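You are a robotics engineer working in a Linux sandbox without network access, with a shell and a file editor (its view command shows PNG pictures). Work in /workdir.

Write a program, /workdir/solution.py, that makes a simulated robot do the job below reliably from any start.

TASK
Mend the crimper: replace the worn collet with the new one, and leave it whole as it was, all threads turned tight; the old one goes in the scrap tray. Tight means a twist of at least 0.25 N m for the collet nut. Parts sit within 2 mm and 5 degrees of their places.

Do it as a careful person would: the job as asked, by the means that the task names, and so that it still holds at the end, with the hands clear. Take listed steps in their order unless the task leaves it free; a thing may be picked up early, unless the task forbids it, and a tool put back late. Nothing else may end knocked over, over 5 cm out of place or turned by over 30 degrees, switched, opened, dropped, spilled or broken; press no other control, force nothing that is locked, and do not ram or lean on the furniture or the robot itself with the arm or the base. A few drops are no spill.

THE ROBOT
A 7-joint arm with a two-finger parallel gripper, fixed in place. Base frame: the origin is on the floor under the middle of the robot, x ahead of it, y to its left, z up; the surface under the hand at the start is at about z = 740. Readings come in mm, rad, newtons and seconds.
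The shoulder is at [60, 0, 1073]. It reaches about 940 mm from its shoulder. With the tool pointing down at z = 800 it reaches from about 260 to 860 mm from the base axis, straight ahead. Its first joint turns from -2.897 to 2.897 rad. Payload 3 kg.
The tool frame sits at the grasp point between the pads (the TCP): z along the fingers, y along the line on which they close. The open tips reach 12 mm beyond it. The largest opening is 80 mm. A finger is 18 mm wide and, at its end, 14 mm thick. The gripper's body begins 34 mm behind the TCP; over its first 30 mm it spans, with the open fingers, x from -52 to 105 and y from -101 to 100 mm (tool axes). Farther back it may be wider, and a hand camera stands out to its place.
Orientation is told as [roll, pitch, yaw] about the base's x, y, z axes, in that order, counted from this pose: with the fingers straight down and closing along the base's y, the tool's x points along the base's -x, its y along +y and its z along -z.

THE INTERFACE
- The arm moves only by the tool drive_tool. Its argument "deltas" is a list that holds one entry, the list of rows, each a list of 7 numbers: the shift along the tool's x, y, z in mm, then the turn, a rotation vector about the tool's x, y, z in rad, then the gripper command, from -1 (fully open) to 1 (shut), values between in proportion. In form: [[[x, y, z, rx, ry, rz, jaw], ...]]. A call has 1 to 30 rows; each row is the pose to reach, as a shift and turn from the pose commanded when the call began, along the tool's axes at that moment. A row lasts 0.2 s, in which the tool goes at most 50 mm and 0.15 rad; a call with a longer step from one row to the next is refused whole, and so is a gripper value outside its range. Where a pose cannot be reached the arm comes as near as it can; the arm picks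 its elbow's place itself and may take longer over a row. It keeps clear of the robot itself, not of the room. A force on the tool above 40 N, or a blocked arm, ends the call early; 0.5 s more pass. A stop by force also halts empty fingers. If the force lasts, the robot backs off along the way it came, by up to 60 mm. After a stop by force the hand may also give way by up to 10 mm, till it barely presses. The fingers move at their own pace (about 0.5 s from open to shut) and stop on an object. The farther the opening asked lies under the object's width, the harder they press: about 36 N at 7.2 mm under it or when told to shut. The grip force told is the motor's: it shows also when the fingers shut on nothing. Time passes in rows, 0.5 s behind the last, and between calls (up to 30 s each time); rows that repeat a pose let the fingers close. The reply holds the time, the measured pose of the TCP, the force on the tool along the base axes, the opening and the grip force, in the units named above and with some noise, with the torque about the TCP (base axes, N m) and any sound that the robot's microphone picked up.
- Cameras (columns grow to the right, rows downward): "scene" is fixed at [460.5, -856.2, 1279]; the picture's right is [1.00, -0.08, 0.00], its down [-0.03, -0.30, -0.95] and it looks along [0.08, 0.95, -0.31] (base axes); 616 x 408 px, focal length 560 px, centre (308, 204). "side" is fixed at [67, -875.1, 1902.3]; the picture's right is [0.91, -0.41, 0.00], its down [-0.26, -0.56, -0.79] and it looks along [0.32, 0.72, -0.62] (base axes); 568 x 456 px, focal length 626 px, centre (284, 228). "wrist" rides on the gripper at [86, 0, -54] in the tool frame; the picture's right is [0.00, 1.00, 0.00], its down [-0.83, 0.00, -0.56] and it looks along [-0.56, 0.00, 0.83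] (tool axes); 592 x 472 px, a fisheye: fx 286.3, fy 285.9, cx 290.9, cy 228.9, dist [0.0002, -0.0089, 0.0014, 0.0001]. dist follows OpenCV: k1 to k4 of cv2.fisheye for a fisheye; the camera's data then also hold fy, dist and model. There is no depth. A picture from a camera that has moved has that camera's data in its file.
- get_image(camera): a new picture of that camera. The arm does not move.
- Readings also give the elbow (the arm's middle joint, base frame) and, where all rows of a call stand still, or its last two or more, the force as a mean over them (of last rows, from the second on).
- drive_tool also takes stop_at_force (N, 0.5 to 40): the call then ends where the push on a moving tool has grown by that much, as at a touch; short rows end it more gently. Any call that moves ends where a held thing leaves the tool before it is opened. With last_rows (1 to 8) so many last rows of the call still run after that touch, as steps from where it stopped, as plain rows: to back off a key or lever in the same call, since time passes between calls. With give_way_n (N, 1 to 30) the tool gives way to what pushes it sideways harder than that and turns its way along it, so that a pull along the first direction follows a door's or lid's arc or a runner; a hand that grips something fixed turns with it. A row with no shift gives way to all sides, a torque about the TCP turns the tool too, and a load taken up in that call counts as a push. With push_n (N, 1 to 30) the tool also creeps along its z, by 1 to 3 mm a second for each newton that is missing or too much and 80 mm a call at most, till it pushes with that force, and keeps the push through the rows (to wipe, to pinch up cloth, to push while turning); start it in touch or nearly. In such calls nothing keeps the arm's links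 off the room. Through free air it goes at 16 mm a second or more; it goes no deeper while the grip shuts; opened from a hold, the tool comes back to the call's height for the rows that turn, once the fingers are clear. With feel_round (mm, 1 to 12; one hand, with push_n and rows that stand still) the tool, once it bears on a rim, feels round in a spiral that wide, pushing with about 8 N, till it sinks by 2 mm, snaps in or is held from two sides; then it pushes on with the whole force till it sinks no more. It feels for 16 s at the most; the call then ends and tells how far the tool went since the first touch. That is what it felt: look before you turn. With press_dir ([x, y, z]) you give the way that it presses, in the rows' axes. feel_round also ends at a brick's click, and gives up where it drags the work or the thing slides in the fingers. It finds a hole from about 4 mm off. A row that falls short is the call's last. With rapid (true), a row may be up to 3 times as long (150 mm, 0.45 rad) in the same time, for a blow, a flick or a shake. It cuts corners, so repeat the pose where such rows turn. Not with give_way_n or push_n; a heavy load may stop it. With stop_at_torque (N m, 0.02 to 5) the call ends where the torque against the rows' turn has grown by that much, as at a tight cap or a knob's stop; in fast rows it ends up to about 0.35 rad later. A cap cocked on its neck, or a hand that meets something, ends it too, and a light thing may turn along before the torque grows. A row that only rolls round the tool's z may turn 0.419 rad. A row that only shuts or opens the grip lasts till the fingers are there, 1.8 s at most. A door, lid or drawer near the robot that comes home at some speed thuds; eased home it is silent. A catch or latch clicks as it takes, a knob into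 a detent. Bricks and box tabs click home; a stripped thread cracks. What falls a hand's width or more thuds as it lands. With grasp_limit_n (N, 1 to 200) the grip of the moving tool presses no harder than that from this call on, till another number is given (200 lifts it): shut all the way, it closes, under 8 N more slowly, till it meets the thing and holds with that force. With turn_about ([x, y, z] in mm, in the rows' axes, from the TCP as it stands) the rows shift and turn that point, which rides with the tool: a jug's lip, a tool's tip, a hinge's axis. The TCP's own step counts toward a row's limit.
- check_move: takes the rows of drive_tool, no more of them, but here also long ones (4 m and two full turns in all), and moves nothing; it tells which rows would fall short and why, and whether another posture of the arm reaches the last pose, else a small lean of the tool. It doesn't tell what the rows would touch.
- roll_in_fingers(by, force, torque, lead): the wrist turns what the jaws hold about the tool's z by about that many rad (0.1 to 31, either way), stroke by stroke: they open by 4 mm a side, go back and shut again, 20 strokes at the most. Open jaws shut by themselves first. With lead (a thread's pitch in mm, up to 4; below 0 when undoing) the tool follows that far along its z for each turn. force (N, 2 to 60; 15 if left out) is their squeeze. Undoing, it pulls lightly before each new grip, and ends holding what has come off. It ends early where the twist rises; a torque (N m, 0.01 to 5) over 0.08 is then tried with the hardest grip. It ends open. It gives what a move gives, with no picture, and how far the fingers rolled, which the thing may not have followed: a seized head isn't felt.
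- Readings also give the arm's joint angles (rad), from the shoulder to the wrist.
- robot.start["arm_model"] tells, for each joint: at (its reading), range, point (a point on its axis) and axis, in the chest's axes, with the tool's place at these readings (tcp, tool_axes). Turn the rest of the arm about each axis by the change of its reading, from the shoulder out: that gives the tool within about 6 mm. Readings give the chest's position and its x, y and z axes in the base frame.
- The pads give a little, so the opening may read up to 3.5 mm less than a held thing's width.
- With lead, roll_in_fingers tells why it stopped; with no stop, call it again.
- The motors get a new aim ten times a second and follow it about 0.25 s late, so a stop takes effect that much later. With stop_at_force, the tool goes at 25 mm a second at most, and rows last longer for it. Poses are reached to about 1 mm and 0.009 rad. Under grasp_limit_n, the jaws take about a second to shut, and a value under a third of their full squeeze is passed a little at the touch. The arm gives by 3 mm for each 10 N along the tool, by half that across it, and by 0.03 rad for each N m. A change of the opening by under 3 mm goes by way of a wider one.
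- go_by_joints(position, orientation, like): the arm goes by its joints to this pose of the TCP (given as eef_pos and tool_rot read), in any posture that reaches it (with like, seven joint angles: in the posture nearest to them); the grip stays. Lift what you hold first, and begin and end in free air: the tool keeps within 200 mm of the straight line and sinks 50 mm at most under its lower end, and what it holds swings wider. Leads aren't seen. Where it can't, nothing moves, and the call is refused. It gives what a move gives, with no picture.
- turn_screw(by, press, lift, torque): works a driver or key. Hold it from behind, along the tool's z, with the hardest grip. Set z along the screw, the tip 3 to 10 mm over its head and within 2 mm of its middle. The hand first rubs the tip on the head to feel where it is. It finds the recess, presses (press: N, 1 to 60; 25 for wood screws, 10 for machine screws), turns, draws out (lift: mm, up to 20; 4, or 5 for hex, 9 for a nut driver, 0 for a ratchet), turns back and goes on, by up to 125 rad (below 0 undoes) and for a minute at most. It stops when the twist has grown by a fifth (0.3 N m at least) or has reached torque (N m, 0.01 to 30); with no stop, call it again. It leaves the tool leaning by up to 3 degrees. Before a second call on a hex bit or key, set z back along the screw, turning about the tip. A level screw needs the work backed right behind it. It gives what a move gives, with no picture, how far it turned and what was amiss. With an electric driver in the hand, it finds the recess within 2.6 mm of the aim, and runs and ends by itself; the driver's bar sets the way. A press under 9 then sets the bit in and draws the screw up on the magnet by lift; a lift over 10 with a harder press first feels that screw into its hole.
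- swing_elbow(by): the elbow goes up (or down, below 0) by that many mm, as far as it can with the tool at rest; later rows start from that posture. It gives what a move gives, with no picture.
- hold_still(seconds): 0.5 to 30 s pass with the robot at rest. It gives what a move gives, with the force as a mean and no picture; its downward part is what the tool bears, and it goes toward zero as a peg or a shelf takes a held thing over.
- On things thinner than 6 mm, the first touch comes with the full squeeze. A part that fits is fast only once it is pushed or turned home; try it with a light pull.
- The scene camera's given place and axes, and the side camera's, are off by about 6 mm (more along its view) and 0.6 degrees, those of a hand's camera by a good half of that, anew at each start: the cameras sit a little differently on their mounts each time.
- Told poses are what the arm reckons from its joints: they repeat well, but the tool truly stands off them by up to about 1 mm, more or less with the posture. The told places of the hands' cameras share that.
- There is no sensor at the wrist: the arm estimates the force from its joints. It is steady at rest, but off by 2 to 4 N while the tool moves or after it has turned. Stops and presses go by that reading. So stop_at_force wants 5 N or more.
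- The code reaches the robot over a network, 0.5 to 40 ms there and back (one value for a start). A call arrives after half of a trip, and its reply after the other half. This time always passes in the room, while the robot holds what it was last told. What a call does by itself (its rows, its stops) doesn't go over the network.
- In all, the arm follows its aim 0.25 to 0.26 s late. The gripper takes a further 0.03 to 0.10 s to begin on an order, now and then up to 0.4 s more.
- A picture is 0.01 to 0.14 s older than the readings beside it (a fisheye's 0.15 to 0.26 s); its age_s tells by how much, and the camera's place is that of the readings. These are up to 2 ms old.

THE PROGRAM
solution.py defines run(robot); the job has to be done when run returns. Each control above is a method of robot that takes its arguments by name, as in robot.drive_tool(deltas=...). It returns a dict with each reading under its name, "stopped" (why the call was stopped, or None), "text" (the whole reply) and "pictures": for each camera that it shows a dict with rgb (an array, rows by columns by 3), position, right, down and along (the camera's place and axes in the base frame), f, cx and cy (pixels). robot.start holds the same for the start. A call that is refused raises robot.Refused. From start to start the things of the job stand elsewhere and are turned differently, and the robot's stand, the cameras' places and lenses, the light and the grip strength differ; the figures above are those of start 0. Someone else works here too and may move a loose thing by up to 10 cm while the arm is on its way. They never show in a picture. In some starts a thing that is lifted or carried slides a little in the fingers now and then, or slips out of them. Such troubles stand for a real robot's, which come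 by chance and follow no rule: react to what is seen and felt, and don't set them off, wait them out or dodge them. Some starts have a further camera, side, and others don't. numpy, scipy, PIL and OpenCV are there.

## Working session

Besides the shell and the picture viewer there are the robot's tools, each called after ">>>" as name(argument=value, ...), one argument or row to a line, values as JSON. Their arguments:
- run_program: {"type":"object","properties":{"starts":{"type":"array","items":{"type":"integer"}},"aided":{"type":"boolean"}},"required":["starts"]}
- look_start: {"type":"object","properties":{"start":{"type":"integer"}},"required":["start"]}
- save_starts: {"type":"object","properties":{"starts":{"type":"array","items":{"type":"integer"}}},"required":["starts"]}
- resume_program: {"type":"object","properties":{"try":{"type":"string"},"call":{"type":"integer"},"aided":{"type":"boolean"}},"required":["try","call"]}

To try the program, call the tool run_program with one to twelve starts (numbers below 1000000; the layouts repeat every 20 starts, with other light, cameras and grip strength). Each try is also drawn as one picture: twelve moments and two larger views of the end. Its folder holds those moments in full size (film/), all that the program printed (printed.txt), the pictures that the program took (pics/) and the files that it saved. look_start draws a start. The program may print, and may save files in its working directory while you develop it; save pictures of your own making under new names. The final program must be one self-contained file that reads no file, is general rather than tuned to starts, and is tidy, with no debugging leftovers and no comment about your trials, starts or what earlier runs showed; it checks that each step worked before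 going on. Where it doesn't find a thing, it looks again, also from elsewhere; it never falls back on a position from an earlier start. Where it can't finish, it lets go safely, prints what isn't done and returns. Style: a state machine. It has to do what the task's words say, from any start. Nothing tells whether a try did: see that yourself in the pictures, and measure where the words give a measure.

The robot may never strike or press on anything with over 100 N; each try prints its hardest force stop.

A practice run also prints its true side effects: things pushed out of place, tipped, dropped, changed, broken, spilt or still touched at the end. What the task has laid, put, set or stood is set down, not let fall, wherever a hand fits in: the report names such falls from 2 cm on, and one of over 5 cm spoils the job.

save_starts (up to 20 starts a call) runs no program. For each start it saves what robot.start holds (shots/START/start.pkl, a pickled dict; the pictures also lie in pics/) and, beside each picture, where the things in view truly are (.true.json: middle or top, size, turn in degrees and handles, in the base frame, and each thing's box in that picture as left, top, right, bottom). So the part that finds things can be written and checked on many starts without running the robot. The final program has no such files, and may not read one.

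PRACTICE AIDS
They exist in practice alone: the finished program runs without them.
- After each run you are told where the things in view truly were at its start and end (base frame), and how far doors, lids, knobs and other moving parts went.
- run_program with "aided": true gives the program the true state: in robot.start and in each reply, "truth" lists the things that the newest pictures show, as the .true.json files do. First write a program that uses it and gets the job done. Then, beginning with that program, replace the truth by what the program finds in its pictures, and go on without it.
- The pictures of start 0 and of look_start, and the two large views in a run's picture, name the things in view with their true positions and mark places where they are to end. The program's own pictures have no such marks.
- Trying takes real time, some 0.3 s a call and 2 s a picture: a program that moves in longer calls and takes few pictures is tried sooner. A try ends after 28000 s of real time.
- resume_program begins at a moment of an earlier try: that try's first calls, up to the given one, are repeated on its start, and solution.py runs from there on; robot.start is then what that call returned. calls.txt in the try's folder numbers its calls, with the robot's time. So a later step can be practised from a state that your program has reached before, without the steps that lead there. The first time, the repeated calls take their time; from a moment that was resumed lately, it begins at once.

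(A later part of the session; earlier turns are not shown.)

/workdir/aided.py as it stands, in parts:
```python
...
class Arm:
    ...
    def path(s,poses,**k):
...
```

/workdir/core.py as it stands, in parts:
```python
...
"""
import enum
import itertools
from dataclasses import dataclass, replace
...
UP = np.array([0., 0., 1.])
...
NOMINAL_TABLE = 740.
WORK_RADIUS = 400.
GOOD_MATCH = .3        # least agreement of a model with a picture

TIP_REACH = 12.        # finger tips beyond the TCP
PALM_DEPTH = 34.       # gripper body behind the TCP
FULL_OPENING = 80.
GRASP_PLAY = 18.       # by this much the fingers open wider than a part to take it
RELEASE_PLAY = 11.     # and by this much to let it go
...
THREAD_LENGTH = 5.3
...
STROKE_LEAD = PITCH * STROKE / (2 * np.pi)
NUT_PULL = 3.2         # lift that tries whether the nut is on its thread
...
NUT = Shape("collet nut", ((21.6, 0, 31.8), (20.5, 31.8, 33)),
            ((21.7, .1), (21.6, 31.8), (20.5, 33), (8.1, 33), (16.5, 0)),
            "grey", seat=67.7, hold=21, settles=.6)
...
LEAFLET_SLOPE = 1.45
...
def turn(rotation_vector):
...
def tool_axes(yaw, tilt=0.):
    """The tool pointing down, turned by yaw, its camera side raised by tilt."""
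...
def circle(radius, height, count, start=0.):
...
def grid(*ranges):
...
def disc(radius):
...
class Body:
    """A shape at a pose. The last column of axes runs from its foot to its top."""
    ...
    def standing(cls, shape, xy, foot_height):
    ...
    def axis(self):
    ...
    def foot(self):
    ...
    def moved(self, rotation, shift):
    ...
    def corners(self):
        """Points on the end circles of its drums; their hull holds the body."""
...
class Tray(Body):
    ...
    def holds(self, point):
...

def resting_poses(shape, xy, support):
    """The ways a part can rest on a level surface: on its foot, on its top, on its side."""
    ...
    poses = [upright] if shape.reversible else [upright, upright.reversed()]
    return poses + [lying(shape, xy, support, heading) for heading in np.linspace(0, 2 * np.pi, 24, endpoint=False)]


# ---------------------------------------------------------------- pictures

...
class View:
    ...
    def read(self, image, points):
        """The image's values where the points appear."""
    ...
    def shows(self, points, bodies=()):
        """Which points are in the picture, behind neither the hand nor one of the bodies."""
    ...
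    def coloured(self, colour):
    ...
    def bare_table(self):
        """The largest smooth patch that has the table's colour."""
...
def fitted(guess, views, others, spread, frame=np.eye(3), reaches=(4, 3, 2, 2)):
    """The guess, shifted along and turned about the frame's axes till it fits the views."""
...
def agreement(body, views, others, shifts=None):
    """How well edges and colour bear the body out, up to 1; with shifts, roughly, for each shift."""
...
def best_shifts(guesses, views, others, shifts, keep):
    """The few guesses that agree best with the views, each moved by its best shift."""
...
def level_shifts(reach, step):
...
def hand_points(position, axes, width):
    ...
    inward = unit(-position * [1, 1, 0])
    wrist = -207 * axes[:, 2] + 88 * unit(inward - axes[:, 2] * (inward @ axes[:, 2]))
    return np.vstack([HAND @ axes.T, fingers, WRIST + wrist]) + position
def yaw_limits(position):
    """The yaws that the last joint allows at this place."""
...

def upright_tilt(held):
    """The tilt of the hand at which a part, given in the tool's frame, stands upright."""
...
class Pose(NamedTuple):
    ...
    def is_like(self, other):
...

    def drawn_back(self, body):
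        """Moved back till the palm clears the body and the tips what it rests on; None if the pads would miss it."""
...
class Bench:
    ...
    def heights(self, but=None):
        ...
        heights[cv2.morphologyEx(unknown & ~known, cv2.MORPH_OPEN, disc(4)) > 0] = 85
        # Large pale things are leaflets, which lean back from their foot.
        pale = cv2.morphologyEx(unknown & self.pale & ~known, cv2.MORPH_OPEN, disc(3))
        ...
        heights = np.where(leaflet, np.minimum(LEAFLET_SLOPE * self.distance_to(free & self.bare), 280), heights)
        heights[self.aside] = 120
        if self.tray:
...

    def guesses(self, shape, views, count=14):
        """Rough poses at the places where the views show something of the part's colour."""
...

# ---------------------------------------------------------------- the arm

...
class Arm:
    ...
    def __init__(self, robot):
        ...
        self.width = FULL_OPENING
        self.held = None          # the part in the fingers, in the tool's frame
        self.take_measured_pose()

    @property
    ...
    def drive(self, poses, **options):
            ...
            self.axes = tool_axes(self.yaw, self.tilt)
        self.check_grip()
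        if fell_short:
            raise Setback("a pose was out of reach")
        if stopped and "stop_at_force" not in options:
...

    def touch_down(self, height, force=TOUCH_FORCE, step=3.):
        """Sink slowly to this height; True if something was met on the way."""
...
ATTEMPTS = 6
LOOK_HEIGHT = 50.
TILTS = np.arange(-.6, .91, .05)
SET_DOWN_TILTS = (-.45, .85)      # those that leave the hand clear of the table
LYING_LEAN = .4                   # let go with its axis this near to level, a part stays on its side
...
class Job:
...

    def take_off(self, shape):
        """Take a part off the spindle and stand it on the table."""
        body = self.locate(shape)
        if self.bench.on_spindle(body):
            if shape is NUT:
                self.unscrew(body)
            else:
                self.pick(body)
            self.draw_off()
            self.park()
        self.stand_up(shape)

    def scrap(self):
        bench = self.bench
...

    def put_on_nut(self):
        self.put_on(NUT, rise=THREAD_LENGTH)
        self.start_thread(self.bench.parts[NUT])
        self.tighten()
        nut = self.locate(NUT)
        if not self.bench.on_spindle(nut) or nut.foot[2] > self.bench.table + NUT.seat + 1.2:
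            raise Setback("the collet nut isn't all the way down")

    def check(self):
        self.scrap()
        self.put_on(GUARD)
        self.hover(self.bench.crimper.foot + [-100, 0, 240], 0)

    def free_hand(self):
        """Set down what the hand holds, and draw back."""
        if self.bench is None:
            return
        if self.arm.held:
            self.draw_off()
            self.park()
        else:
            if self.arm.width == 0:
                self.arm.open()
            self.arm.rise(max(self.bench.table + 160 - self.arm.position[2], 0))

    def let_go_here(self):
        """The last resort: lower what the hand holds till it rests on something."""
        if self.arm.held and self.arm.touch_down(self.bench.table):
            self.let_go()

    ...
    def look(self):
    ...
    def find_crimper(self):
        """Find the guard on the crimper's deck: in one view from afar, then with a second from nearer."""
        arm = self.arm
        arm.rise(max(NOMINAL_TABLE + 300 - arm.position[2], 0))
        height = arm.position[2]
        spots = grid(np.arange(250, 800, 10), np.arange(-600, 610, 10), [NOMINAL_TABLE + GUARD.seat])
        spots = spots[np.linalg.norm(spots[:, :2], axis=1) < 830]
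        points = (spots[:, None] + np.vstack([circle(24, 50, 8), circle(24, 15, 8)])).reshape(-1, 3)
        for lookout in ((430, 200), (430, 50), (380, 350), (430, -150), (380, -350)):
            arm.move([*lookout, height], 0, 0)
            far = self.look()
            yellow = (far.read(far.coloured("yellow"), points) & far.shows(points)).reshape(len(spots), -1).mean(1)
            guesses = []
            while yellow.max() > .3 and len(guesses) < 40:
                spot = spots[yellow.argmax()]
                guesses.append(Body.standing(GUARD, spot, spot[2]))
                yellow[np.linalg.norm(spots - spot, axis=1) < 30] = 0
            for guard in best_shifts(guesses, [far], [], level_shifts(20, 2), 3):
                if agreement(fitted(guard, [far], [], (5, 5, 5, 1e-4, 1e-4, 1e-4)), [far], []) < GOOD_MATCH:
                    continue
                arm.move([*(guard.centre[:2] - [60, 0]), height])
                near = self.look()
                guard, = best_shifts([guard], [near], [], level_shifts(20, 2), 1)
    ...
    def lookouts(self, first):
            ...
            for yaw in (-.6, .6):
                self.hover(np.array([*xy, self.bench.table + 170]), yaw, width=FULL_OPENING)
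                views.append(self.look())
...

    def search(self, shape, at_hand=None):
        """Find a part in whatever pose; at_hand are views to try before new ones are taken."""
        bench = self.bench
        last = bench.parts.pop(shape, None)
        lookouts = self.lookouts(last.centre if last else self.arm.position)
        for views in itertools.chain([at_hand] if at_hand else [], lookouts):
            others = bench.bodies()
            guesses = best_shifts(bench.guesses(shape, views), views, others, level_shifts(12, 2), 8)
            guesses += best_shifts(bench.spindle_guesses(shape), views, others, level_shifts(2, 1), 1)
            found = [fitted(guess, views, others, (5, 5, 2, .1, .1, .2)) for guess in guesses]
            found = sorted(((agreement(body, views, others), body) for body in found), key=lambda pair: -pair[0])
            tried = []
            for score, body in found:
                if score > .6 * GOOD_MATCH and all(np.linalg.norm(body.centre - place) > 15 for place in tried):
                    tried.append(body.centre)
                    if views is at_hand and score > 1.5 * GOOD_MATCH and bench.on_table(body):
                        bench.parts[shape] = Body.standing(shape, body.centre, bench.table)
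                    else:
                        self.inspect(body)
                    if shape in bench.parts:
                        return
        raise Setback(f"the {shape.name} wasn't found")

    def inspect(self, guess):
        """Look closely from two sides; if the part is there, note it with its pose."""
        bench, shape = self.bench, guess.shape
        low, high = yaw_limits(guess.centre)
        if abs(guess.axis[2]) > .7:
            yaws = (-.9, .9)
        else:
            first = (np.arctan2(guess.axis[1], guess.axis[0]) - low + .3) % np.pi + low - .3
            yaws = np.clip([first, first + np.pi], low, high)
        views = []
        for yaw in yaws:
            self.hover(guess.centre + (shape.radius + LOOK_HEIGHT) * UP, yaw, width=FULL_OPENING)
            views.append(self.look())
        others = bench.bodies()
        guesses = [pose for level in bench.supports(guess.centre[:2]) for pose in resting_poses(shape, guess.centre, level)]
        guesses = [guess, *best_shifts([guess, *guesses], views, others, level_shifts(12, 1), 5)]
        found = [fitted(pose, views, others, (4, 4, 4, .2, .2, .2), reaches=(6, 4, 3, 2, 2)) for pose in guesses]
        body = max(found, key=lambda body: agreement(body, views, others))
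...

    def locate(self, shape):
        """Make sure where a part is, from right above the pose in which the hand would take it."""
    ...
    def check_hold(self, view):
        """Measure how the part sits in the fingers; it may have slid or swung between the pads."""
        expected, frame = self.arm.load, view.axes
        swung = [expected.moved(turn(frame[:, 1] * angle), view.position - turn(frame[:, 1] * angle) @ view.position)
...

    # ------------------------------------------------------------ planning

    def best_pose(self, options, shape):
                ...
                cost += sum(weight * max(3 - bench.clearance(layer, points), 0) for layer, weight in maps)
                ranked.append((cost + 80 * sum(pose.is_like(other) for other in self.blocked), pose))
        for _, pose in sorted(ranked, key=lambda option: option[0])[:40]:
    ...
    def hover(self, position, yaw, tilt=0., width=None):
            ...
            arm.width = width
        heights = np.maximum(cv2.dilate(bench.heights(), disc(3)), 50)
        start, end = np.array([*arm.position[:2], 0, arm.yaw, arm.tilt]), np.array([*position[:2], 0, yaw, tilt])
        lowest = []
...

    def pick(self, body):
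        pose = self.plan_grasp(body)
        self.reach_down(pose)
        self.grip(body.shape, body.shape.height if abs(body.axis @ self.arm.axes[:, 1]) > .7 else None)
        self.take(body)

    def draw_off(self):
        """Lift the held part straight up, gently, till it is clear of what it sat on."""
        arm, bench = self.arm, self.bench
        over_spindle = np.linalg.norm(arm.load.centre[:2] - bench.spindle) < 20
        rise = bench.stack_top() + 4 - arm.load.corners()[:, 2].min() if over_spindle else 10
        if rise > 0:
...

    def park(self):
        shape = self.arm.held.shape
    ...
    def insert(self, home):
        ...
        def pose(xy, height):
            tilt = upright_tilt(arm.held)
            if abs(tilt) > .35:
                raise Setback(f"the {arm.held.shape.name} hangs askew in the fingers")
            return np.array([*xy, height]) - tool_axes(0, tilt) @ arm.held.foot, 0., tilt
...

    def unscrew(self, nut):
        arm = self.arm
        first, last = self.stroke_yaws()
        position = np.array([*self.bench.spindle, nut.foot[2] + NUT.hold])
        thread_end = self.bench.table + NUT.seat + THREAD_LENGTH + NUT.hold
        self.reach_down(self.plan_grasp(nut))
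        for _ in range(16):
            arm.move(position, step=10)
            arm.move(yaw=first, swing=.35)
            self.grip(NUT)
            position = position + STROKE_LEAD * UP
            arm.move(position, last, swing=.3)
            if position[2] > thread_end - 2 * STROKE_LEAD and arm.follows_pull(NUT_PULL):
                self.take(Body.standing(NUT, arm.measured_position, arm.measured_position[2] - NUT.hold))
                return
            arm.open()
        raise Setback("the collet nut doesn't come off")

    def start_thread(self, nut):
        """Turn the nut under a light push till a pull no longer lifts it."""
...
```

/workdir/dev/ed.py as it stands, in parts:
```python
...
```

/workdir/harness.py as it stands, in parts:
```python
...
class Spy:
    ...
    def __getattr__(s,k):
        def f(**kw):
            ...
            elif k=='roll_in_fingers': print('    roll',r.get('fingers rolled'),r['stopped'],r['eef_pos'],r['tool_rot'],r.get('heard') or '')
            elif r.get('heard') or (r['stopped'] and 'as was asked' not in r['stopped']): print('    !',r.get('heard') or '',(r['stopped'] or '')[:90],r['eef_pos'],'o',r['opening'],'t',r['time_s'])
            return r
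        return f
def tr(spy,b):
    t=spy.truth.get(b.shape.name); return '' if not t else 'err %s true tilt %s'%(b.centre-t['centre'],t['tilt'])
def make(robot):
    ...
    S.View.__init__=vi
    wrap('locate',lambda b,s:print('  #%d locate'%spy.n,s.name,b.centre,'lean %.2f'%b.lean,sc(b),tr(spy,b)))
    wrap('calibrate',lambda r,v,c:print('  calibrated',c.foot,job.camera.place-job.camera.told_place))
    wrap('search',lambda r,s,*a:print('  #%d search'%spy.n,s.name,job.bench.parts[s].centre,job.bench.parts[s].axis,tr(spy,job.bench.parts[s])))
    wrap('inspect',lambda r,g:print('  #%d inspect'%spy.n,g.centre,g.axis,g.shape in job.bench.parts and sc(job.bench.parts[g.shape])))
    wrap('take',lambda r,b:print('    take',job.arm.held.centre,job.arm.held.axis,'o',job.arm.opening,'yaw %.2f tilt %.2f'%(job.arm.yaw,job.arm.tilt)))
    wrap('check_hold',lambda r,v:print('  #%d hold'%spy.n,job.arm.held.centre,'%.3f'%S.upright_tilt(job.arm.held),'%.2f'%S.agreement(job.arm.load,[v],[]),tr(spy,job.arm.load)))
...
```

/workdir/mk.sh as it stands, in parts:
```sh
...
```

>>> resume_program(
  try="029_start6",
  call=254,
)

```text
start 6: the program ran to its end; ended at 347 s after 1 calls; force stops 0; side effects: none; picture: runs/030_start6/film.png
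truly, at the start (base frame, mm): new collet middle [363.0, 389.0, 759.0], turned -66.0 degrees; collet nut middle [510.0, 320.0, 824.0], turned -90.0 degrees; finger guard middle [510.0, 320.0, 819.0], turned -90.0 degrees; scrap top [580.0, 475.0, 744.0], turned -90.0 degrees; scrap tray middle [580.0, 475.0, 755.0], turned -90.0 degrees
truly, at the end (base frame, mm): new collet middle [327.0, 182.0, 750.0], turned -52.0 degrees; thrust ring middle [381.0, 307.0, 746.0], turned -86.0 degrees; collet nut middle [344.0, 469.0, 756.0], turned 156.0 degrees; finger guard middle [515.0, 172.0, 769.0], turned -90.0 degrees; worn collet middle [581.0, 476.0, 763.0], turned -90.0 degrees; scrap top [580.0, 475.0, 744.0], turned -90.0 degrees; red plug middle [509.0, 32.0, 746.0], turned -90.0 degrees; red air hose middle [393.0, -10.0, 743.0]; red plug middle [509.0, -52.0, 746.0], turned -90.0 degrees; scrap tray middle [580.0, 475.0, 755.0], turned -90.0 degrees; green plug middle [509.0, -108.0, 746.0], turned -90.0 degrees; green air hose middle [393.0, -150.0, 743.0]; leaflet middle [799.0, 329.0, 873.0], turned -88.0 degrees
time_s: 345.7
eef_pos: [389.4, 222.1, 902.0]
tool_rot: [0.005, -0.215, -0.3]
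force: [1.2, -0.2, 0.4]
wrist_torque: [-0.43, 0.35, -0.14]
opening: 79.7
grip_force: 0.0
joint angles: [0.866, 0.234, -0.131, 2.244, 2.857, -0.569, -1.869]
elbow: [166.8, 109.1, 1361.1]
out of reach, approached as far as the arm can: row 1 (row 1: joint 5, 6 at its end (1 is at the shoulder); short by 4.0 mm and 0.122 rad)
joints allow a turn about the tool's z of: [3.84, -1.745]
chest position: [0.0, -0.0, 1072.9]
chest axes: [[1.0, 0.0, 0.0], [0.0, 1.0, 0.0], [0.0, 0.0, 1.0]]
time_s: 346.6
eef_pos: [389.4, 222.1, 902.1]
tool_rot: [0.005, -0.215, -0.3]
force: [1.4, -0.1, 0.4]
wrist_torque: [-0.46, 0.38, -0.12]
opening: 79.7
grip_force: 0.2
joint angles: [0.866, 0.234, -0.131, 2.244, 2.857, -0.569, -1.869]
elbow: [166.8, 109.1, 1361.1]
out of reach, approached as far as the arm can: row 1
chest position: [0.0, -0.0, 1072.9]
chest axes: [[1.0, 0.0, 0.0], [0.0, 1.0, 0.0], [0.0, 0.0, 1.0]]
```

```bash
cd /workdir && cat > exp9.py <<'EOF'
import sys; sys.path.insert(0,'/workdir')
import numpy as np, core as S
np.set_printoptions(precision=2,suppress=True)
def st(r,tag): print(tag,r['eef_pos'],r['tool_rot'],'F',r['force'],'T',r['wrist_torque'],'o',r['opening'],r.get('heard') or '',(r['stopped'] or '')[:30],'SHORT'*('out of reach' in r['text']))
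def run(robot):
    arm=S.Arm(robot); r=robot.start; st(r,'start')
    if arm.opening>70:
        try: arm.rise(170)
        except S.Setback as e: print(e)
        st(arm.reading,'up'); p=arm.position; b=np.arctan2(p[1],p[0])
        r=robot.go_by_joints(position=p.tolist(),orientation=[0,0,float(b)],like=[float(b),0,0,2.2,0,.9,0]); st(r,'go'); print(r['joint angles'],r['time_s'])
        return
    arm.width=0.
    for i in range(8):
        try: arm.move(yaw=arm.yaw+.15)
        except S.Setback as e: print(e); break
        st(arm.reading,'turn')
    for i in range(5):
        arm.rise(1.5); st(arm.reading,'rise')
EOF
./mk.sh exp9
```

```text
(no output)
```

>>> resume_program(
  try="029_start6",
  call=254,
)

```text
start 6: the program ran to its end; ended at 351 s after 2 calls; force stops 0; side effects: none; picture: runs/031_start6/film.png
truly, at the start (base frame, mm): new collet middle [363.0, 389.0, 759.0], turned -66.0 degrees; collet nut middle [510.0, 320.0, 824.0], turned -90.0 degrees; finger guard middle [510.0, 320.0, 819.0], turned -90.0 degrees; scrap top [580.0, 475.0, 744.0], turned -90.0 degrees; scrap tray middle [580.0, 475.0, 755.0], turned -90.0 degrees
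truly, at the end (base frame, mm): new collet middle [327.0, 182.0, 750.0], turned -52.0 degrees; thrust ring middle [381.0, 307.0, 746.0], turned -86.0 degrees; collet nut middle [344.0, 469.0, 756.0], turned 156.0 degrees; finger guard middle [515.0, 172.0, 769.0], turned -90.0 degrees; worn collet middle [581.0, 476.0, 763.0], turned -90.0 degrees; scrap top [580.0, 475.0, 744.0], turned -90.0 degrees; red plug middle [509.0, 32.0, 746.0], turned -90.0 degrees; red air hose middle [393.0, -10.0, 743.0]; red plug middle [509.0, -52.0, 746.0], turned -90.0 degrees; scrap tray middle [580.0, 475.0, 755.0], turned -90.0 degrees; green plug middle [509.0, -108.0, 746.0], turned -90.0 degrees; green air hose middle [393.0, -150.0, 743.0]; leaflet middle [799.0, 329.0, 873.0], turned -88.0 degrees
start [389.4, 222.1, 902.0] [0.005, -0.215, -0.3] F [1.2, -0.2, 0.4] T [-0.43, 0.35, -0.14] o 79.7   SHORT
a pose was out of reach
up [388.4, 221.7, 905.9] [0.005, -0.215, -0.3] F [1.3, 0.0, 0.1] T [-0.47, 0.39, -0.19] o 79.7   SHORT
go [388.8, 221.6, 906.2] [0.0, -0.003, 0.515] F [0.8, -0.7, -0.2] T [-0.16, 0.22, 0.16] o 79.7   
[0.579, -0.143, 0.016, 2.735, 0.005, 0.545, 0.075] 351.0
```

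>>> resume_program(
  try="029_start4",
  call=133,
)

```text
start 4: the program ran to its end; ended at 212 s after 13 calls; force stops 0; side effects: ch nut is still touched; picture: runs/032_start4/film.png
truly, at the start (base frame, mm): new collet middle [496.0, 69.0, 759.0], turned -113.0 degrees; collet nut middle [510.0, 170.0, 824.0], turned -90.0 degrees; finger guard middle [510.0, 170.0, 819.0], turned -90.0 degrees; scrap top [580.0, 325.0, 744.0], turned -90.0 degrees
truly, at the end (base frame, mm): new collet middle [496.0, 69.0, 759.0], turned -113.0 degrees; collet nut middle [510.0, 170.0, 837.0], turned 179.0 degrees; finger guard middle [365.0, 169.0, 769.0], turned -90.0 degrees; scrap top [580.0, 325.0, 744.0], turned -90.0 degrees; scrap tray middle [580.0, 325.0, 755.0], turned -90.0 degrees; leaflet middle [787.0, 99.0, 873.0], turned -93.0 degrees; red plug middle [509.0, -118.0, 746.0], turned -90.0 degrees; red air hose middle [393.0, -160.0, 743.0]; red plug middle [509.0, -202.0, 746.0], turned -90.0 degrees
start [509.8, 168.8, 832.3] [0.003, 0.0, -1.173] F [-1.2, 1.1, -0.9] T [0.22, -0.15, -0.24] o 42.9   
turn [509.9, 168.7, 832.5] [-0.002, -0.002, -1.032] F [1.5, -0.2, 0.4] T [0.08, -0.3, -0.32] o 42.2   
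turn [510.3, 168.4, 832.6] [-0.002, 0.003, -0.897] F [1.1, 0.6, -0.7] T [0.03, 0.04, -0.83] o 42.6   
turn [509.9, 168.9, 832.8] [-0.001, 0.002, -0.736] F [1.4, -1.6, -1.2] T [0.06, -0.17, -0.63] o 42.6   
turn [509.7, 169.2, 833.0] [-0.002, 0.002, -0.597] F [-1.6, 2.3, 0.5] T [-0.15, -0.29, -0.86] o 42.2   
turn [509.8, 169.1, 833.0] [-0.002, 0.002, -0.443] F [0.1, 0.2, 0.8] T [0.06, -0.1, -0.7] o 42.9   
turn [510.0, 169.1, 833.1] [-0.002, 0.002, -0.278] F [-2.0, -0.6, 2.1] T [0.21, -0.2, -0.44] o 42.2   
turn [509.8, 169.2, 833.0] [-0.001, 0.0, -0.145] F [-0.8, 0.1, -0.7] T [0.14, -0.24, -0.81] o 42.6   
turn [509.9, 169.2, 833.0] [-0.002, 0.005, 0.01] F [-0.5, 0.2, -1.3] T [0.06, -0.01, -0.57] o 42.9   
rise [509.9, 169.2, 833.0] [-0.002, 0.005, 0.01] F [-0.2, 0.5, -4.4] T [0.07, -0.04, -0.58] o 42.9   
rise [509.8, 169.4, 834.9] [-0.003, 0.006, 0.021] F [-1.0, 0.5, -3.0] T [0.03, -0.02, -0.26] o 42.9   
rise [509.8, 169.4, 836.2] [-0.003, 0.006, 0.021] F [-0.3, 1.0, -2.7] T [-0.01, -0.02, -0.15] o 42.9   
rise [509.8, 169.2, 837.7] [-0.003, 0.006, 0.021] F [-0.1, -0.1, -2.9] T [-0.01, 0.03, -0.25] o 42.9   
rise [509.9, 169.0, 840.4] [-0.003, 0.006, 0.021] F [-0.5, 1.2, -3.1] T [-0.09, -0.1, -0.07] o 42.9
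```

```bash
cd /workdir && cat > /tmp/e4.py <<'EOF'
import sys; sys.path.insert(0,'/workdir/dev')
from ed import F
with F(1) as f:
    f.sub('''WORK_RADIUS = 400.
GOOD_MATCH = .3        # least agreement of a model with a picture
''','''WORK_RADIUS = 450.
TALLEST = 280.         # height of the tallest things on the table
GOOD_MATCH = .3        # least agreement of a model with a picture where the thing is expected
SURE_MATCH = .45       # and where it isn't
''')
    f.sub('import enum\n','import contextlib\nimport enum\n')
    f.sub('''def resting_poses(shape, xy, support):''','''def resting_poses(shape, xy, support, headings):''')
    f.sub('''np.linspace(0, 2 * np.pi, 24, endpoint=False)]


# ---------------------------------------------------------------- pictures''','''np.arange(headings) * 2 * np.pi / headings]


# ---------------------------------------------------------------- pictures''')
with F(2) as f:
    f.sub('''def upright_tilt(held):''','''def within_reach(position, farthest):
    """The nearest place at which the hand can point down with ease."""
    radius = np.linalg.norm(position[:2])
    return np.array([*(position[:2] * np.clip(radius, 330, farthest) / radius), position[2]])


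def upright_tilt(held):''')
    f.sub('''    def drawn_back(self, body):''','''    def strain(self):
        """A cost for a wrist that comes straight, where it may flip, and for an arm at full stretch."""
        radius = np.linalg.norm(self.position[:2])
        outward = tool_axes(self.yaw, self.tilt)[:2, 2] @ self.position[:2] / radius
        bend = .3 + max(radius - 520, 0) / 550 + outward
        return 300 * max(.1 - bend, 0) + 3 * max(radius - WRIST_DEPTH * outward - 835, 0)

    def drawn_back(self, body):''')
    f.sub('wrist = -207 * axes','wrist = -WRIST_DEPTH * axes')
    f.between('''        # Large pale things are leaflets''','''        heights[self.aside] = 120''','''        # Large things behind the crimper rise from their foot; pale ones are leaflets, which lean back.
        far_side = (self.cells[:, 0] > self.spindle[0] + 60).reshape(self.bare.shape)
        large = cv2.morphologyEx(unknown & ~known, cv2.MORPH_OPEN, disc(16)) & far_side
        pale = cv2.morphologyEx(unknown & self.pale & ~known, cv2.MORPH_OPEN, disc(3))
        leaflet = cv2.dilate(large & cv2.dilate(pale, disc(15)), disc(10))
        leaflet &= cv2.morphologyEx(unknown, cv2.MORPH_OPEN, disc(8)) & far_side
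        depth = np.cumsum(np.maximum.accumulate(large | leaflet, axis=1), axis=1) * self.CELL
        heights = np.maximum(heights * (1 - leaflet), np.minimum(LEAFLET_SLOPE * depth, TALLEST))
        heights[0] = TALLEST * ~self.beyond[0]
''')
    f.between('''    def guesses(self, shape, views, count=14):''','''# ---------------------------------------------------------------- the arm''','''    def coloured_spots(self, shape, views, count=16):
        """Places near the hand where the views show the part's colour, first those where nothing stood before."""
        heights = self.heights(shape)
        spots = self.cells.reshape(*self.bare.shape, 3)[::3, ::3].reshape(-1, 3)
        near = np.min([np.linalg.norm((spots - view.position)[:, :2], axis=1) for view in views], axis=0) < 280
        spots = spots[near & (self.at(self.distance_to(self.bare), spots) < 70)]
        spots = np.array([[*spot[:2], level] for spot in spots for level in self.supports(spot[:2])]).reshape(-1, 3)
        radius = min(shape.radius, shape.height)
        around = np.vstack([circle(.6 * radius, .8 * radius, 6), circle(.3 * radius, 1.2 * radius, 3)])
        points = (spots[:, None] + around).reshape(-1, 3)
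        hits, looks = np.zeros(len(points)), np.zeros(len(points))
        for view in views:
            shown = view.shows(points, self.bodies(shape))
            clear = np.all([(step[:, 2] - self.table > self.at(heights, step))
                            for step in np.linspace(points, view.eye, 12)[1:7]], axis=0)
            hits += shown * np.where(clear, 1, .5) * view.read(view.coloured(shape.colour) & ~view.bare_table(), points)
            looks += shown
        hits, looks = hits.reshape(len(spots), -1).sum(1), looks.reshape(len(spots), -1).sum(1)
        likely, found = hits / (looks + 3) * np.where(self.at(self.bare, spots), 1, .7), []
        while len(found) < count and likely.max(initial=0) > .15:
            spot = spots[likely.argmax()]
            found.append(spot)
            likely[(np.linalg.norm(spots - spot, axis=1) < 12 + radius / 2) & (spots[:, 2] == spot[2])] = 0
        return found

    def candidates(self, shape, views):
        """(agreement, pose) of what may be the part, the best first: loose, or anywhere on the spindle."""
        others = self.bodies(shape)
        loose = [pose for spot in self.coloured_spots(shape, views) for pose in resting_poses(shape, spot, spot[2], 18)]
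        threaded = [self.fitted_part(shape, rise) for rise in range(0, 36, 3)]
        guesses = [*best_shifts(loose, views, others, level_shifts(14, 2), 10),
                   *best_shifts(threaded, views, others, level_shifts(2, 1), 1)]
        found = [fitted(guess, views, others, (5, 5, 2, .1, .1, .2)) for guess in guesses]
        return sorted(((agreement(body, views, others), body) for body in found), key=lambda pair: -pair[0])


''')
    f.sub('''        self.held = None          # the part in the fingers, in the tool's frame
''','''        self.held = None          # the part in the fingers, in the tool's frame
        self.cramped = False      # whether a joint has run into its end
''')
    f.sub('''        self.check_grip()
        if fell_short:
''','''        self.cramped |= fell_short
        self.check_grip()
        if fell_short:
''')
    f.sub('''    def touch_down(self''','''    def unwind(self, height):
        """Rise as far toward this height as the joints allow, and there take up the usual posture."""
        with contextlib.suppress(Setback):
            self.rise(max(height - self.position[2], 0))
        position = within_reach(np.array([*self.position[:2], height]), 550)
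        bearing = float(np.arctan2(position[1], position[0]))
        self.reading = self.robot.go_by_joints(position=position.tolist(), orientation=[0, 0, bearing],
                                               like=[bearing, 0, 0, 2.2, 0, .9, 0])
        self.take_measured_pose()
        self.cramped = False
        self.check_grip()

    def touch_down(self''')
with F(1) as f:
    f.sub('''FULL_OPENING = 80.
''','''WRIST_DEPTH = 207.     # and the wrist
FULL_OPENING = 80.
''')
with F(3) as f:
    f.between('''    def take_off(self, shape):''','''    def scrap(self):''','''    def take_off(self, shape):
        """Take a part off the spindle and stand it on the table."""
        body = self.locate(shape)
        if self.bench.on_spindle(body):
            self.pick(body)
            self.park()
        self.stand_up(shape)

''')
    f.sub('''            self.pick(body)
            self.draw_off()
''','''            self.pick(body)
''',3)
    f.between('''    def put_on_nut(self):''','''    def check(self):''','''    def put_on_nut(self):
        bench = self.bench

        def height_over_seat():
            nut = self.locate(NUT)
            return nut.foot[2] - bench.table - NUT.seat if bench.on_spindle(nut) else np.inf

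        if height_over_seat() > THREAD_LENGTH / 2:
            self.placed.discard(NUT)
            self.put_on(NUT, rise=THREAD_LENGTH)
            self.start_thread(bench.parts[NUT])
        else:
            self.reach_down(self.plan_grasp(bench.parts[NUT]))
        self.tighten()
        if height_over_seat() > 1.2:
            raise Setback("the collet nut isn't all the way down")

''')
    f.between('''    def free_hand(self):''','''    def let_go_here''','''    def free_hand(self):
        """Draw back, and set down what the hand holds."""
        arm = self.arm
        table = self.bench.table if self.bench else NOMINAL_TABLE
        if arm.width == 0 and not arm.held:
            with contextlib.suppress(Setback):
                arm.open()
        if arm.cramped:
            arm.unwind(table + TALLEST + 60)
        if arm.held:
            self.draw_off()
            self.park()
        else:
            arm.rise(max(table + 160 - arm.position[2], 0))

''')
    f.sub('''self.hover(np.array([*xy, self.bench.table + 170]), yaw, width=FULL_OPENING)''',
          '''self.hover(within_reach(np.array([*xy, self.bench.table + 170]), 760), yaw, width=FULL_OPENING)''')
    f.between('''    def search(self, shape, at_hand=None):''','''    def locate(self, shape):''','''    def search(self, shape, at_hand=None):
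        """Find a part in whatever pose; at_hand are views to try before new ones are taken."""
        bench, doubtful, tried = self.bench, [], []

        def is_there(body):
            if any(np.linalg.norm(body.centre - place) < 15 for place in tried):
                return False
            tried.append(body.centre)
            return self.inspect(body)

        last = bench.parts.pop(shape, None)
        lookouts = self.lookouts(last.centre if last else self.arm.position)
        for views in itertools.chain([at_hand] if at_hand else [], lookouts):
            bench.find_tray(views, bench.bodies())
            for score, body in bench.candidates(shape, views):
                if views is at_hand and score > SURE_MATCH and bench.on_table(body):
                    bench.parts[shape] = Body.standing(shape, body.centre, bench.table)
                    return
                if score < SURE_MATCH:
                    doubtful.append((score, body))
                elif is_there(body):
                    return
        for score, body in sorted(doubtful, key=lambda pair: -pair[0])[:12]:
            if score > GOOD_MATCH / 2 and is_there(body):
                return
        raise Setback(f"the {shape.name} wasn't found")

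    def inspect(self, guess):
        """Look closely from two sides; if the part is there, note it with its pose."""
        bench, shape = self.bench, guess.shape
        low, high = yaw_limits(guess.centre)
        if abs(guess.axis[2]) > .7:
            yaws = (-.9, .9)
        else:
            first = (np.arctan2(guess.axis[1], guess.axis[0]) - low + .3) % np.pi + low - .3
            yaws = np.clip([first, first + np.pi], low, high)
        views = []
        for yaw in yaws:
            self.hover(within_reach(guess.centre + (shape.radius + LOOK_HEIGHT) * UP, 810), yaw, width=FULL_OPENING)
            views.append(self.look())
        others = bench.bodies()
        resting = [pose for level in bench.supports(guess.centre[:2])
                   for pose in resting_poses(shape, guess.centre, level, 24)]
        guesses = [guess, *best_shifts([guess, *resting], views, others, level_shifts(12, 1), 5)]
        found = [fitted(pose, views, others, (4, 4, 4, .2, .2, .2), reaches=(6, 4, 3, 2, 2)) for pose in guesses]
        body = max(found, key=lambda body: agreement(body, views, others))
        if agreement(body, views, others) > SURE_MATCH:
            bench.parts[shape] = body
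        return shape in bench.parts

''')
    f.between('''        expected, frame = self.arm.load, view.axes''','''    # ------------------------------------------------------------ planning''','''        expected, frame, shape = self.arm.load, view.axes, self.arm.held.shape
        slides = grid((-8, 0, 8), [0], np.arange(-4, shape.height - shape.hold + TIP_REACH, 8)) @ frame.T
        swings = [turn(frame[:, 1] * angle) for angle in np.arange(-.7, .71, .1)]
        guesses = [expected.moved(swing, view.position - swing @ view.position + slide)
                   for swing in swings for slide in slides]
        guesses = best_shifts(guesses, [view], [], grid(range(-4, 5), [0], range(-4, 5)) @ frame.T, 4)
        steady = fitted(expected, [view], [], (.5, .3, .05, 1e-3, 1e-3, 1e-3), frame, (3, 2, 2))
        slid = [fitted(guess, [view], [], (3, .3, 3, .003, .1, .003), frame, (6, 4, 3, 2, 2))
                for guess in [expected, *guesses]]
        body = max([steady, *slid], key=lambda body: agreement(body, [view], []) + .05 * (body is steady)
                   - np.linalg.norm(body.centre - expected.centre) / 250)
        if agreement(body, [view], []) > GOOD_MATCH:
            self.arm.take_load(body)

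''')
    f.sub('''ranked.append((cost + 80 * sum(pose.is_like(other) for other in self.blocked), pose))''',
          '''ranked.append((cost + pose.strain() + 80 * sum(map(pose.is_like, self.blocked)), pose))''')
    f.sub('''        heights = np.maximum(cv2.dilate(bench.heights(), disc(3)), 50)
''','''        heights = np.maximum(cv2.dilate(bench.heights(), disc(3)) + (SLIDE if arm.held else 0), 50)
''')
    f.sub('''LOOK_HEIGHT = 50.
''','''LOOK_HEIGHT = 50.
SLIDE = 12.                       # room left for a carried part to slide down in the fingers
''')
    f.between('''    def pick(self, body):''','''    def draw_off''','''    def pick(self, body):
        pose = self.plan_grasp(body)
        self.reach_down(pose)
        if body.shape is NUT and self.bench.on_spindle(body):
            self.unscrew(body)
        else:
            self.grip(body.shape, body.shape.height if abs(body.axis @ self.arm.axes[:, 1]) > .7 else None)
            self.take(body)
        self.draw_off()

''')
    f.between('''        arm = self.arm
        for _ in range(5):
            position, yaw, tilt, _ = self.plan_set_down''','''    def park(self):''','''        arm = self.arm
        for _ in range(5):
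            position, yaw, tilt, _ = self.plan_set_down(places())
            planned = arm.held.moved(tool_axes(yaw, tilt), position)
            self.hover(position + LOOK_HEIGHT * UP, yaw, tilt)
            view = self.look()
            self.check_hold(view)
            body = arm.held.moved(tool_axes(yaw, tilt), position)
            steady = abs(body.lean - planned.lean) < .15 and np.linalg.norm((body.centre - planned.centre)[:2]) < 3
            if is_ready(view, np.array([*body.centre[:2], self.bench.table])) and steady:
                break
        else:
            raise Setback("no place was found to set the part down")
        height = position[2] + planned.corners()[:, 2].min() - body.corners()[:, 2].min()
        arm.rise(min(height + 30 - arm.position[2], 0), step=20)
        if not arm.touch_down(height - 14) or arm.position[2] > height + 22:
            raise Setback("the part didn't touch down where the table should be")
        self.let_go()

''')
    f.sub('''            tilt = upright_tilt(arm.held)
            if abs(tilt) > .35:
                raise Setback(f"the {arm.held.shape.name} hangs askew in the fingers")''','''            tilt, shape = upright_tilt(arm.held), arm.held.shape
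            if abs(tilt) > .35 or np.linalg.norm(arm.held.foot) > shape.hold + 8:
                raise Setback(f"the {shape.name} has slid in the fingers")''')
    f.between('''    def unscrew(self, nut):''','''    def start_thread''','''    def unscrew(self, nut):
        """With the fingers round the nut, undo it stroke by stroke till a light pull lifts it."""
        arm = self.arm
        first, last = self.stroke_yaws()
        position = np.array([*self.bench.spindle, nut.foot[2] + NUT.hold])
        nearly_off = self.bench.table + NUT.seat + THREAD_LENGTH + NUT.hold - 2 * STROKE_LEAD
        for _ in range(16):
            arm.move(position, step=10)
            arm.move(yaw=first, swing=.35)
            self.grip(NUT)
            if position[2] > nearly_off and arm.follows_pull(NUT_PULL):
                self.take(Body.standing(NUT, arm.measured_position, arm.measured_position[2] - NUT.hold))
                return
            position = position + STROKE_LEAD * UP
            arm.move(position, last, swing=.3)
            arm.open()
        raise Setback("the collet nut doesn't come off")

''')
with F('harness.py') as f:
    f.sub("""'lean %.2f'%b.lean,sc(b),tr(spy,b)))""","""'lean %.2f'%b.lean,sc(b),tr(spy,b)))
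    cand=S.Bench.candidates
    def cd(b,shape,views):
        r=cand(b,shape,views); print('  #%d candidates'%spy.n,[('%.2f'%s,np.round(x.centre).tolist()) for s,x in r[:3]]); return r
    S.Bench.candidates=cd""")
    f.sub("""(r['stopped'] and 'as was asked' not in r['stopped']): print('    !',r.get('heard') or '',(r['stopped'] or '')[:90],r['eef_pos'],'o',r['opening'],'t',r['time_s'])
""","""(r['stopped'] and 'as was asked' not in r['stopped']): print('    !',r.get('heard') or '',(r['stopped'] or '')[:90],r['eef_pos'],'o',r['opening'],'t',r['time_s'])
            if k=='drive_tool' and 'out of reach' in r['text']: print('    SHORT',r['eef_pos'],r['tool_rot'],r['joint angles'],[l for l in r['text'].split('\\n') if 'out of reach' in l][0][45:140])
""")
EOF
python3 /tmp/e4.py && ./mk.sh droptest && cat > dev/s1.py <<'EOF'
"""offline: candidates on all lookout pairs of the logged runs"""
import sys,time; sys.path.insert(0,'/workdir/dev')
from ld import *; import core as S
from multiprocessing import Pool
cv2.setNumThreads(1)
def one(fs):
    vs=[loadc(S,f) for f in fs]; B=vs[1].d['bench']
    if 'beyond' not in B or vs[1].held: return ''
    S.WORK_RADIUS=float(round(vs[1].bodies[0].centre[0]-B['origin'][0]))
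    b=bench(S,vs[1]); b.note(vs[1]); miss=[s for s in (S.GUARD,S.NUT,S.RING,S.NEW,S.WORN) if s not in b.parts]
    if not miss or not isinstance(b.tray,S.Tray): return ''
    s=miss[0]; t0=time.process_time(); b.find_tray(vs,b.bodies()); c=b.candidates(s,vs); T=vs[0].truth.get(s.name) or vs[1].truth.get(s.name)
    tc=np.array(T['centre']) if T else np.full(3,1e4)
    good=[x for x in c if np.linalg.norm(x[1].centre-tc)<12]; bad=[x for x in c if np.linalg.norm(x[1].centre-tc)>25]
    return '%-32s %-12s dist %4.0f tilt %3s true %.2f false %.2f %s cpu %.1f'%(fs[0][14:-13],s.name,min(9999,np.linalg.norm((tc-vs[0].position)[:2])),T and T['tilt'],good[0][0] if good else 0,bad[0][0] if bad else 0,np.round(bad[0][1].centre-b.crimper.foot) if bad and bad[0][0]>.3 else '',time.process_time()-t0)
jobs=[]
for d in sorted(glob.glob('/workdir/runs/'+(sys.argv[1] if len(sys.argv)>1 else '02[5-9]*'))):
    fs=sorted(glob.glob(d+'/x_*_lookouts.png'))[:int(sys.argv[2]) if len(sys.argv)>2 else 12]; jobs+=[fs[i:i+2] for i in range(0,len(fs)-1,2)]
with Pool(4) as p:
    for r in p.imap(one,jobs):
        if r: print(r)
EOF
nproc; python3 dev/s1.py
```

```text
2
025_start11/x_018                thrust ring  dist  149 tilt 180 true 0.76 false -0.00  cpu 1.4
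025_start15/x_021                worn collet  dist  104 tilt  90 true 0.43 false 0.00  cpu 1.4
025_start15/x_025                worn collet  dist  225 tilt  90 true 0.00 false -0.00  cpu 0.8
025_start15/x_027                worn collet  dist  212 tilt  90 true 0.17 false 0.04  cpu 0.8
025_start15/x_029                worn collet  dist  161 tilt  90 true 0.00 false 0.22  cpu 2.2
025_start15/x_033                worn collet  dist   24 tilt  90 true 0.42 false 0.15  cpu 2.2
025_start16/x_018                thrust ring  dist  182 tilt  90 true 0.48 false 0.00  cpu 0.9
025_start16/x_028                thrust ring  dist   66 tilt   0 true 0.94 false 0.00  cpu 1.0
025_start18/x_021                worn collet  dist   22 tilt  90 true 0.58 false 0.00  cpu 2.3
025_start2/x_015                 collet nut   dist   63 tilt  90 true 0.54 false 0.32 [  64. -258.   17.] cpu 2.6
025_start8/x_012                 finger guard dist    1 tilt   0 true 0.88 false 0.00  cpu 2.6
025_start8/x_030                 new collet   dist  185 tilt  90 true 0.67 false 0.06  cpu 1.2
026_start15/x_012                finger guard dist    0 tilt   0 true 0.86 false 0.44 [ 216. -195.   33.] cpu 2.9
026_start15/x_030                new collet   dist   58 tilt   0 true 0.75 false 0.26  cpu 1.4
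026_start15/x_041                collet nut   dist  130 tilt 180 true 0.77 false 0.28  cpu 2.5
026_start16/x_028                thrust ring  dist   96 tilt   0 true 0.93 false -0.00  cpu 1.3
026_start18/x_029                thrust ring  dist    4 tilt   0 true 0.94 false -0.00  cpu 1.0
029_start0/x_018                 thrust ring  dist   41 tilt   0 true 0.91 false 0.00  cpu 1.5
029_start0/x_025                 worn collet  dist   58 tilt  90 true 0.50 false 0.28  cpu 1.1
029_start1/x_028                 thrust ring  dist   83 tilt   0 true 0.79 false 0.00  cpu 0.8
029_start10/x_015                collet nut   dist   31 tilt   0 true 0.71 false 0.41 [-132.  -21.   16.] cpu 2.9
029_start10/x_022                collet nut   dist  420 tilt   0 true 0.00 false 0.54 [245. -98.  21.] cpu 2.3
029_start10/x_024                collet nut   dist  379 tilt   0 true 0.00 false 0.79 [ 15. 244.  21.] cpu 2.8
029_start10/x_033                collet nut   dist  264 tilt   0 true 0.90 false 0.46 [ -50. -145.   17.] cpu 3.2
029_start10/x_035                collet nut   dist  393 tilt   0 true 0.00 false 0.49 [ 297. -361.   20.] cpu 2.5
029_start12/x_012                finger guard dist    9 tilt   0 true 0.92 false 0.00  cpu 2.8
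029_start12/x_022                thrust ring  dist    1 tilt   0 true 0.88 false 0.34 [16. -6. 65.] cpu 0.8
029_start12/x_034                new collet   dist   95 tilt  90 true 0.70 false 0.42 [-111.  -10.   10.] cpu 1.4
029_start12/x_040                new collet   dist    6 tilt  90 true 0.00 false 0.46 [-73. -35.  10.] cpu 2.2
029_start12/x_046                new collet   dist  137 tilt  90 true 0.49 false 0.00  cpu 1.5
029_start12/x_052                new collet   dist   76 tilt  90 true 0.60 false 0.45 [-71. -37.  10.] cpu 2.0
029_start4/x_015                 collet nut   dist   13 tilt   0 true 0.81 false 0.27  cpu 2.4
029_start6/x_015                 collet nut   dist   35 tilt  90 true 0.49 false 0.12  cpu 2.5
029_start6/x_032                 new collet   dist   46 tilt 180 true 0.83 false 0.41 [   4. -126.   19.] cpu 2.1
029_start9/x_012                 finger guard dist   47 tilt 180 true 0.96 false 0.01  cpu 2.2
029_start9/x_029                 worn collet  dist   86 tilt  90 true 0.00 false 0.21  cpu 2.4
029_start9/x_031                 worn collet  dist   87 tilt  90 true 0.00 false 0.21  cpu 2.5
029_start9/x_033                 worn collet  dist   87 tilt  90 true 0.00 false 0.18  cpu 2.1
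029_start9/x_035                 worn collet  dist  147 tilt  90 true 0.00 false 0.00  cpu 0.7
029_start9/x_037                 worn collet  dist  278 tilt  90 true 0.00 false 0.00  cpu 0.5
```

```bash
cd /workdir && cat > /tmp/g2.py <<'EOF'
import sys; sys.path.insert(0,'/workdir/dev')
from ld import *; import core as S
S.WORK_RADIUS=400.
ims=[]
for run,n,s in (('029_start10',24,S.NUT),('029_start12',40,S.NEW),('029_start9',29,S.WORN)):
    vs=[loadc(S,f'/workdir/runs/{run}/x_0{k}_lookouts.png') for k in (n,n+1)]
    b=bench(S,vs[1]); b.note(vs[1]); b.find_tray(vs,b.bodies()); c=b.candidates(s,vs); print(run,[(round(a,2),x.centre) for a,x in c[:3]],vs[0].truth.get(s.name,{}).get('centre'),vs[0].position)
    for v in vs:
        im=draw(v,[c[0][1]]); m=v.coloured(s.colour)&~v.bare_table(); im[m]=im[m]//2+np.array([127,0,127],np.uint8); ims.append(im)
sheet(ims[0::2]+ims[1::2],3)
EOF
python3 /tmp/g2.py
```

```text
029_start10 [(np.float64(0.79), array([574.15, 463.24, 760.72])), (np.float64(0.67), array([576.46, 460.1 , 760.95])), (np.float64(0.45), array([794.11, 167.98, 761.14]))] [495.0, 110.0, 756.0] [776.  364.6 909.6]
029_start12 [(np.float64(0.46), array([536.32, 233.69, 749.94])), (np.float64(0.23), array([541.29, 226.91, 749.33])), (np.float64(0.16), array([524.36, 250.33, 760.18]))] [408.0, 370.0, 750.0] [412.2 366.1 909.5]
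029_start9 [(np.float64(0.21), array([657.75, 592.9 , 754.51])), (np.float64(0.21), array([658.54, 595.93, 750.36])), (np.float64(0.2), array([657.84, 595.43, 753.94]))] [601.0, 476.0, 750.0] [675.6 519.5 909.4]
```

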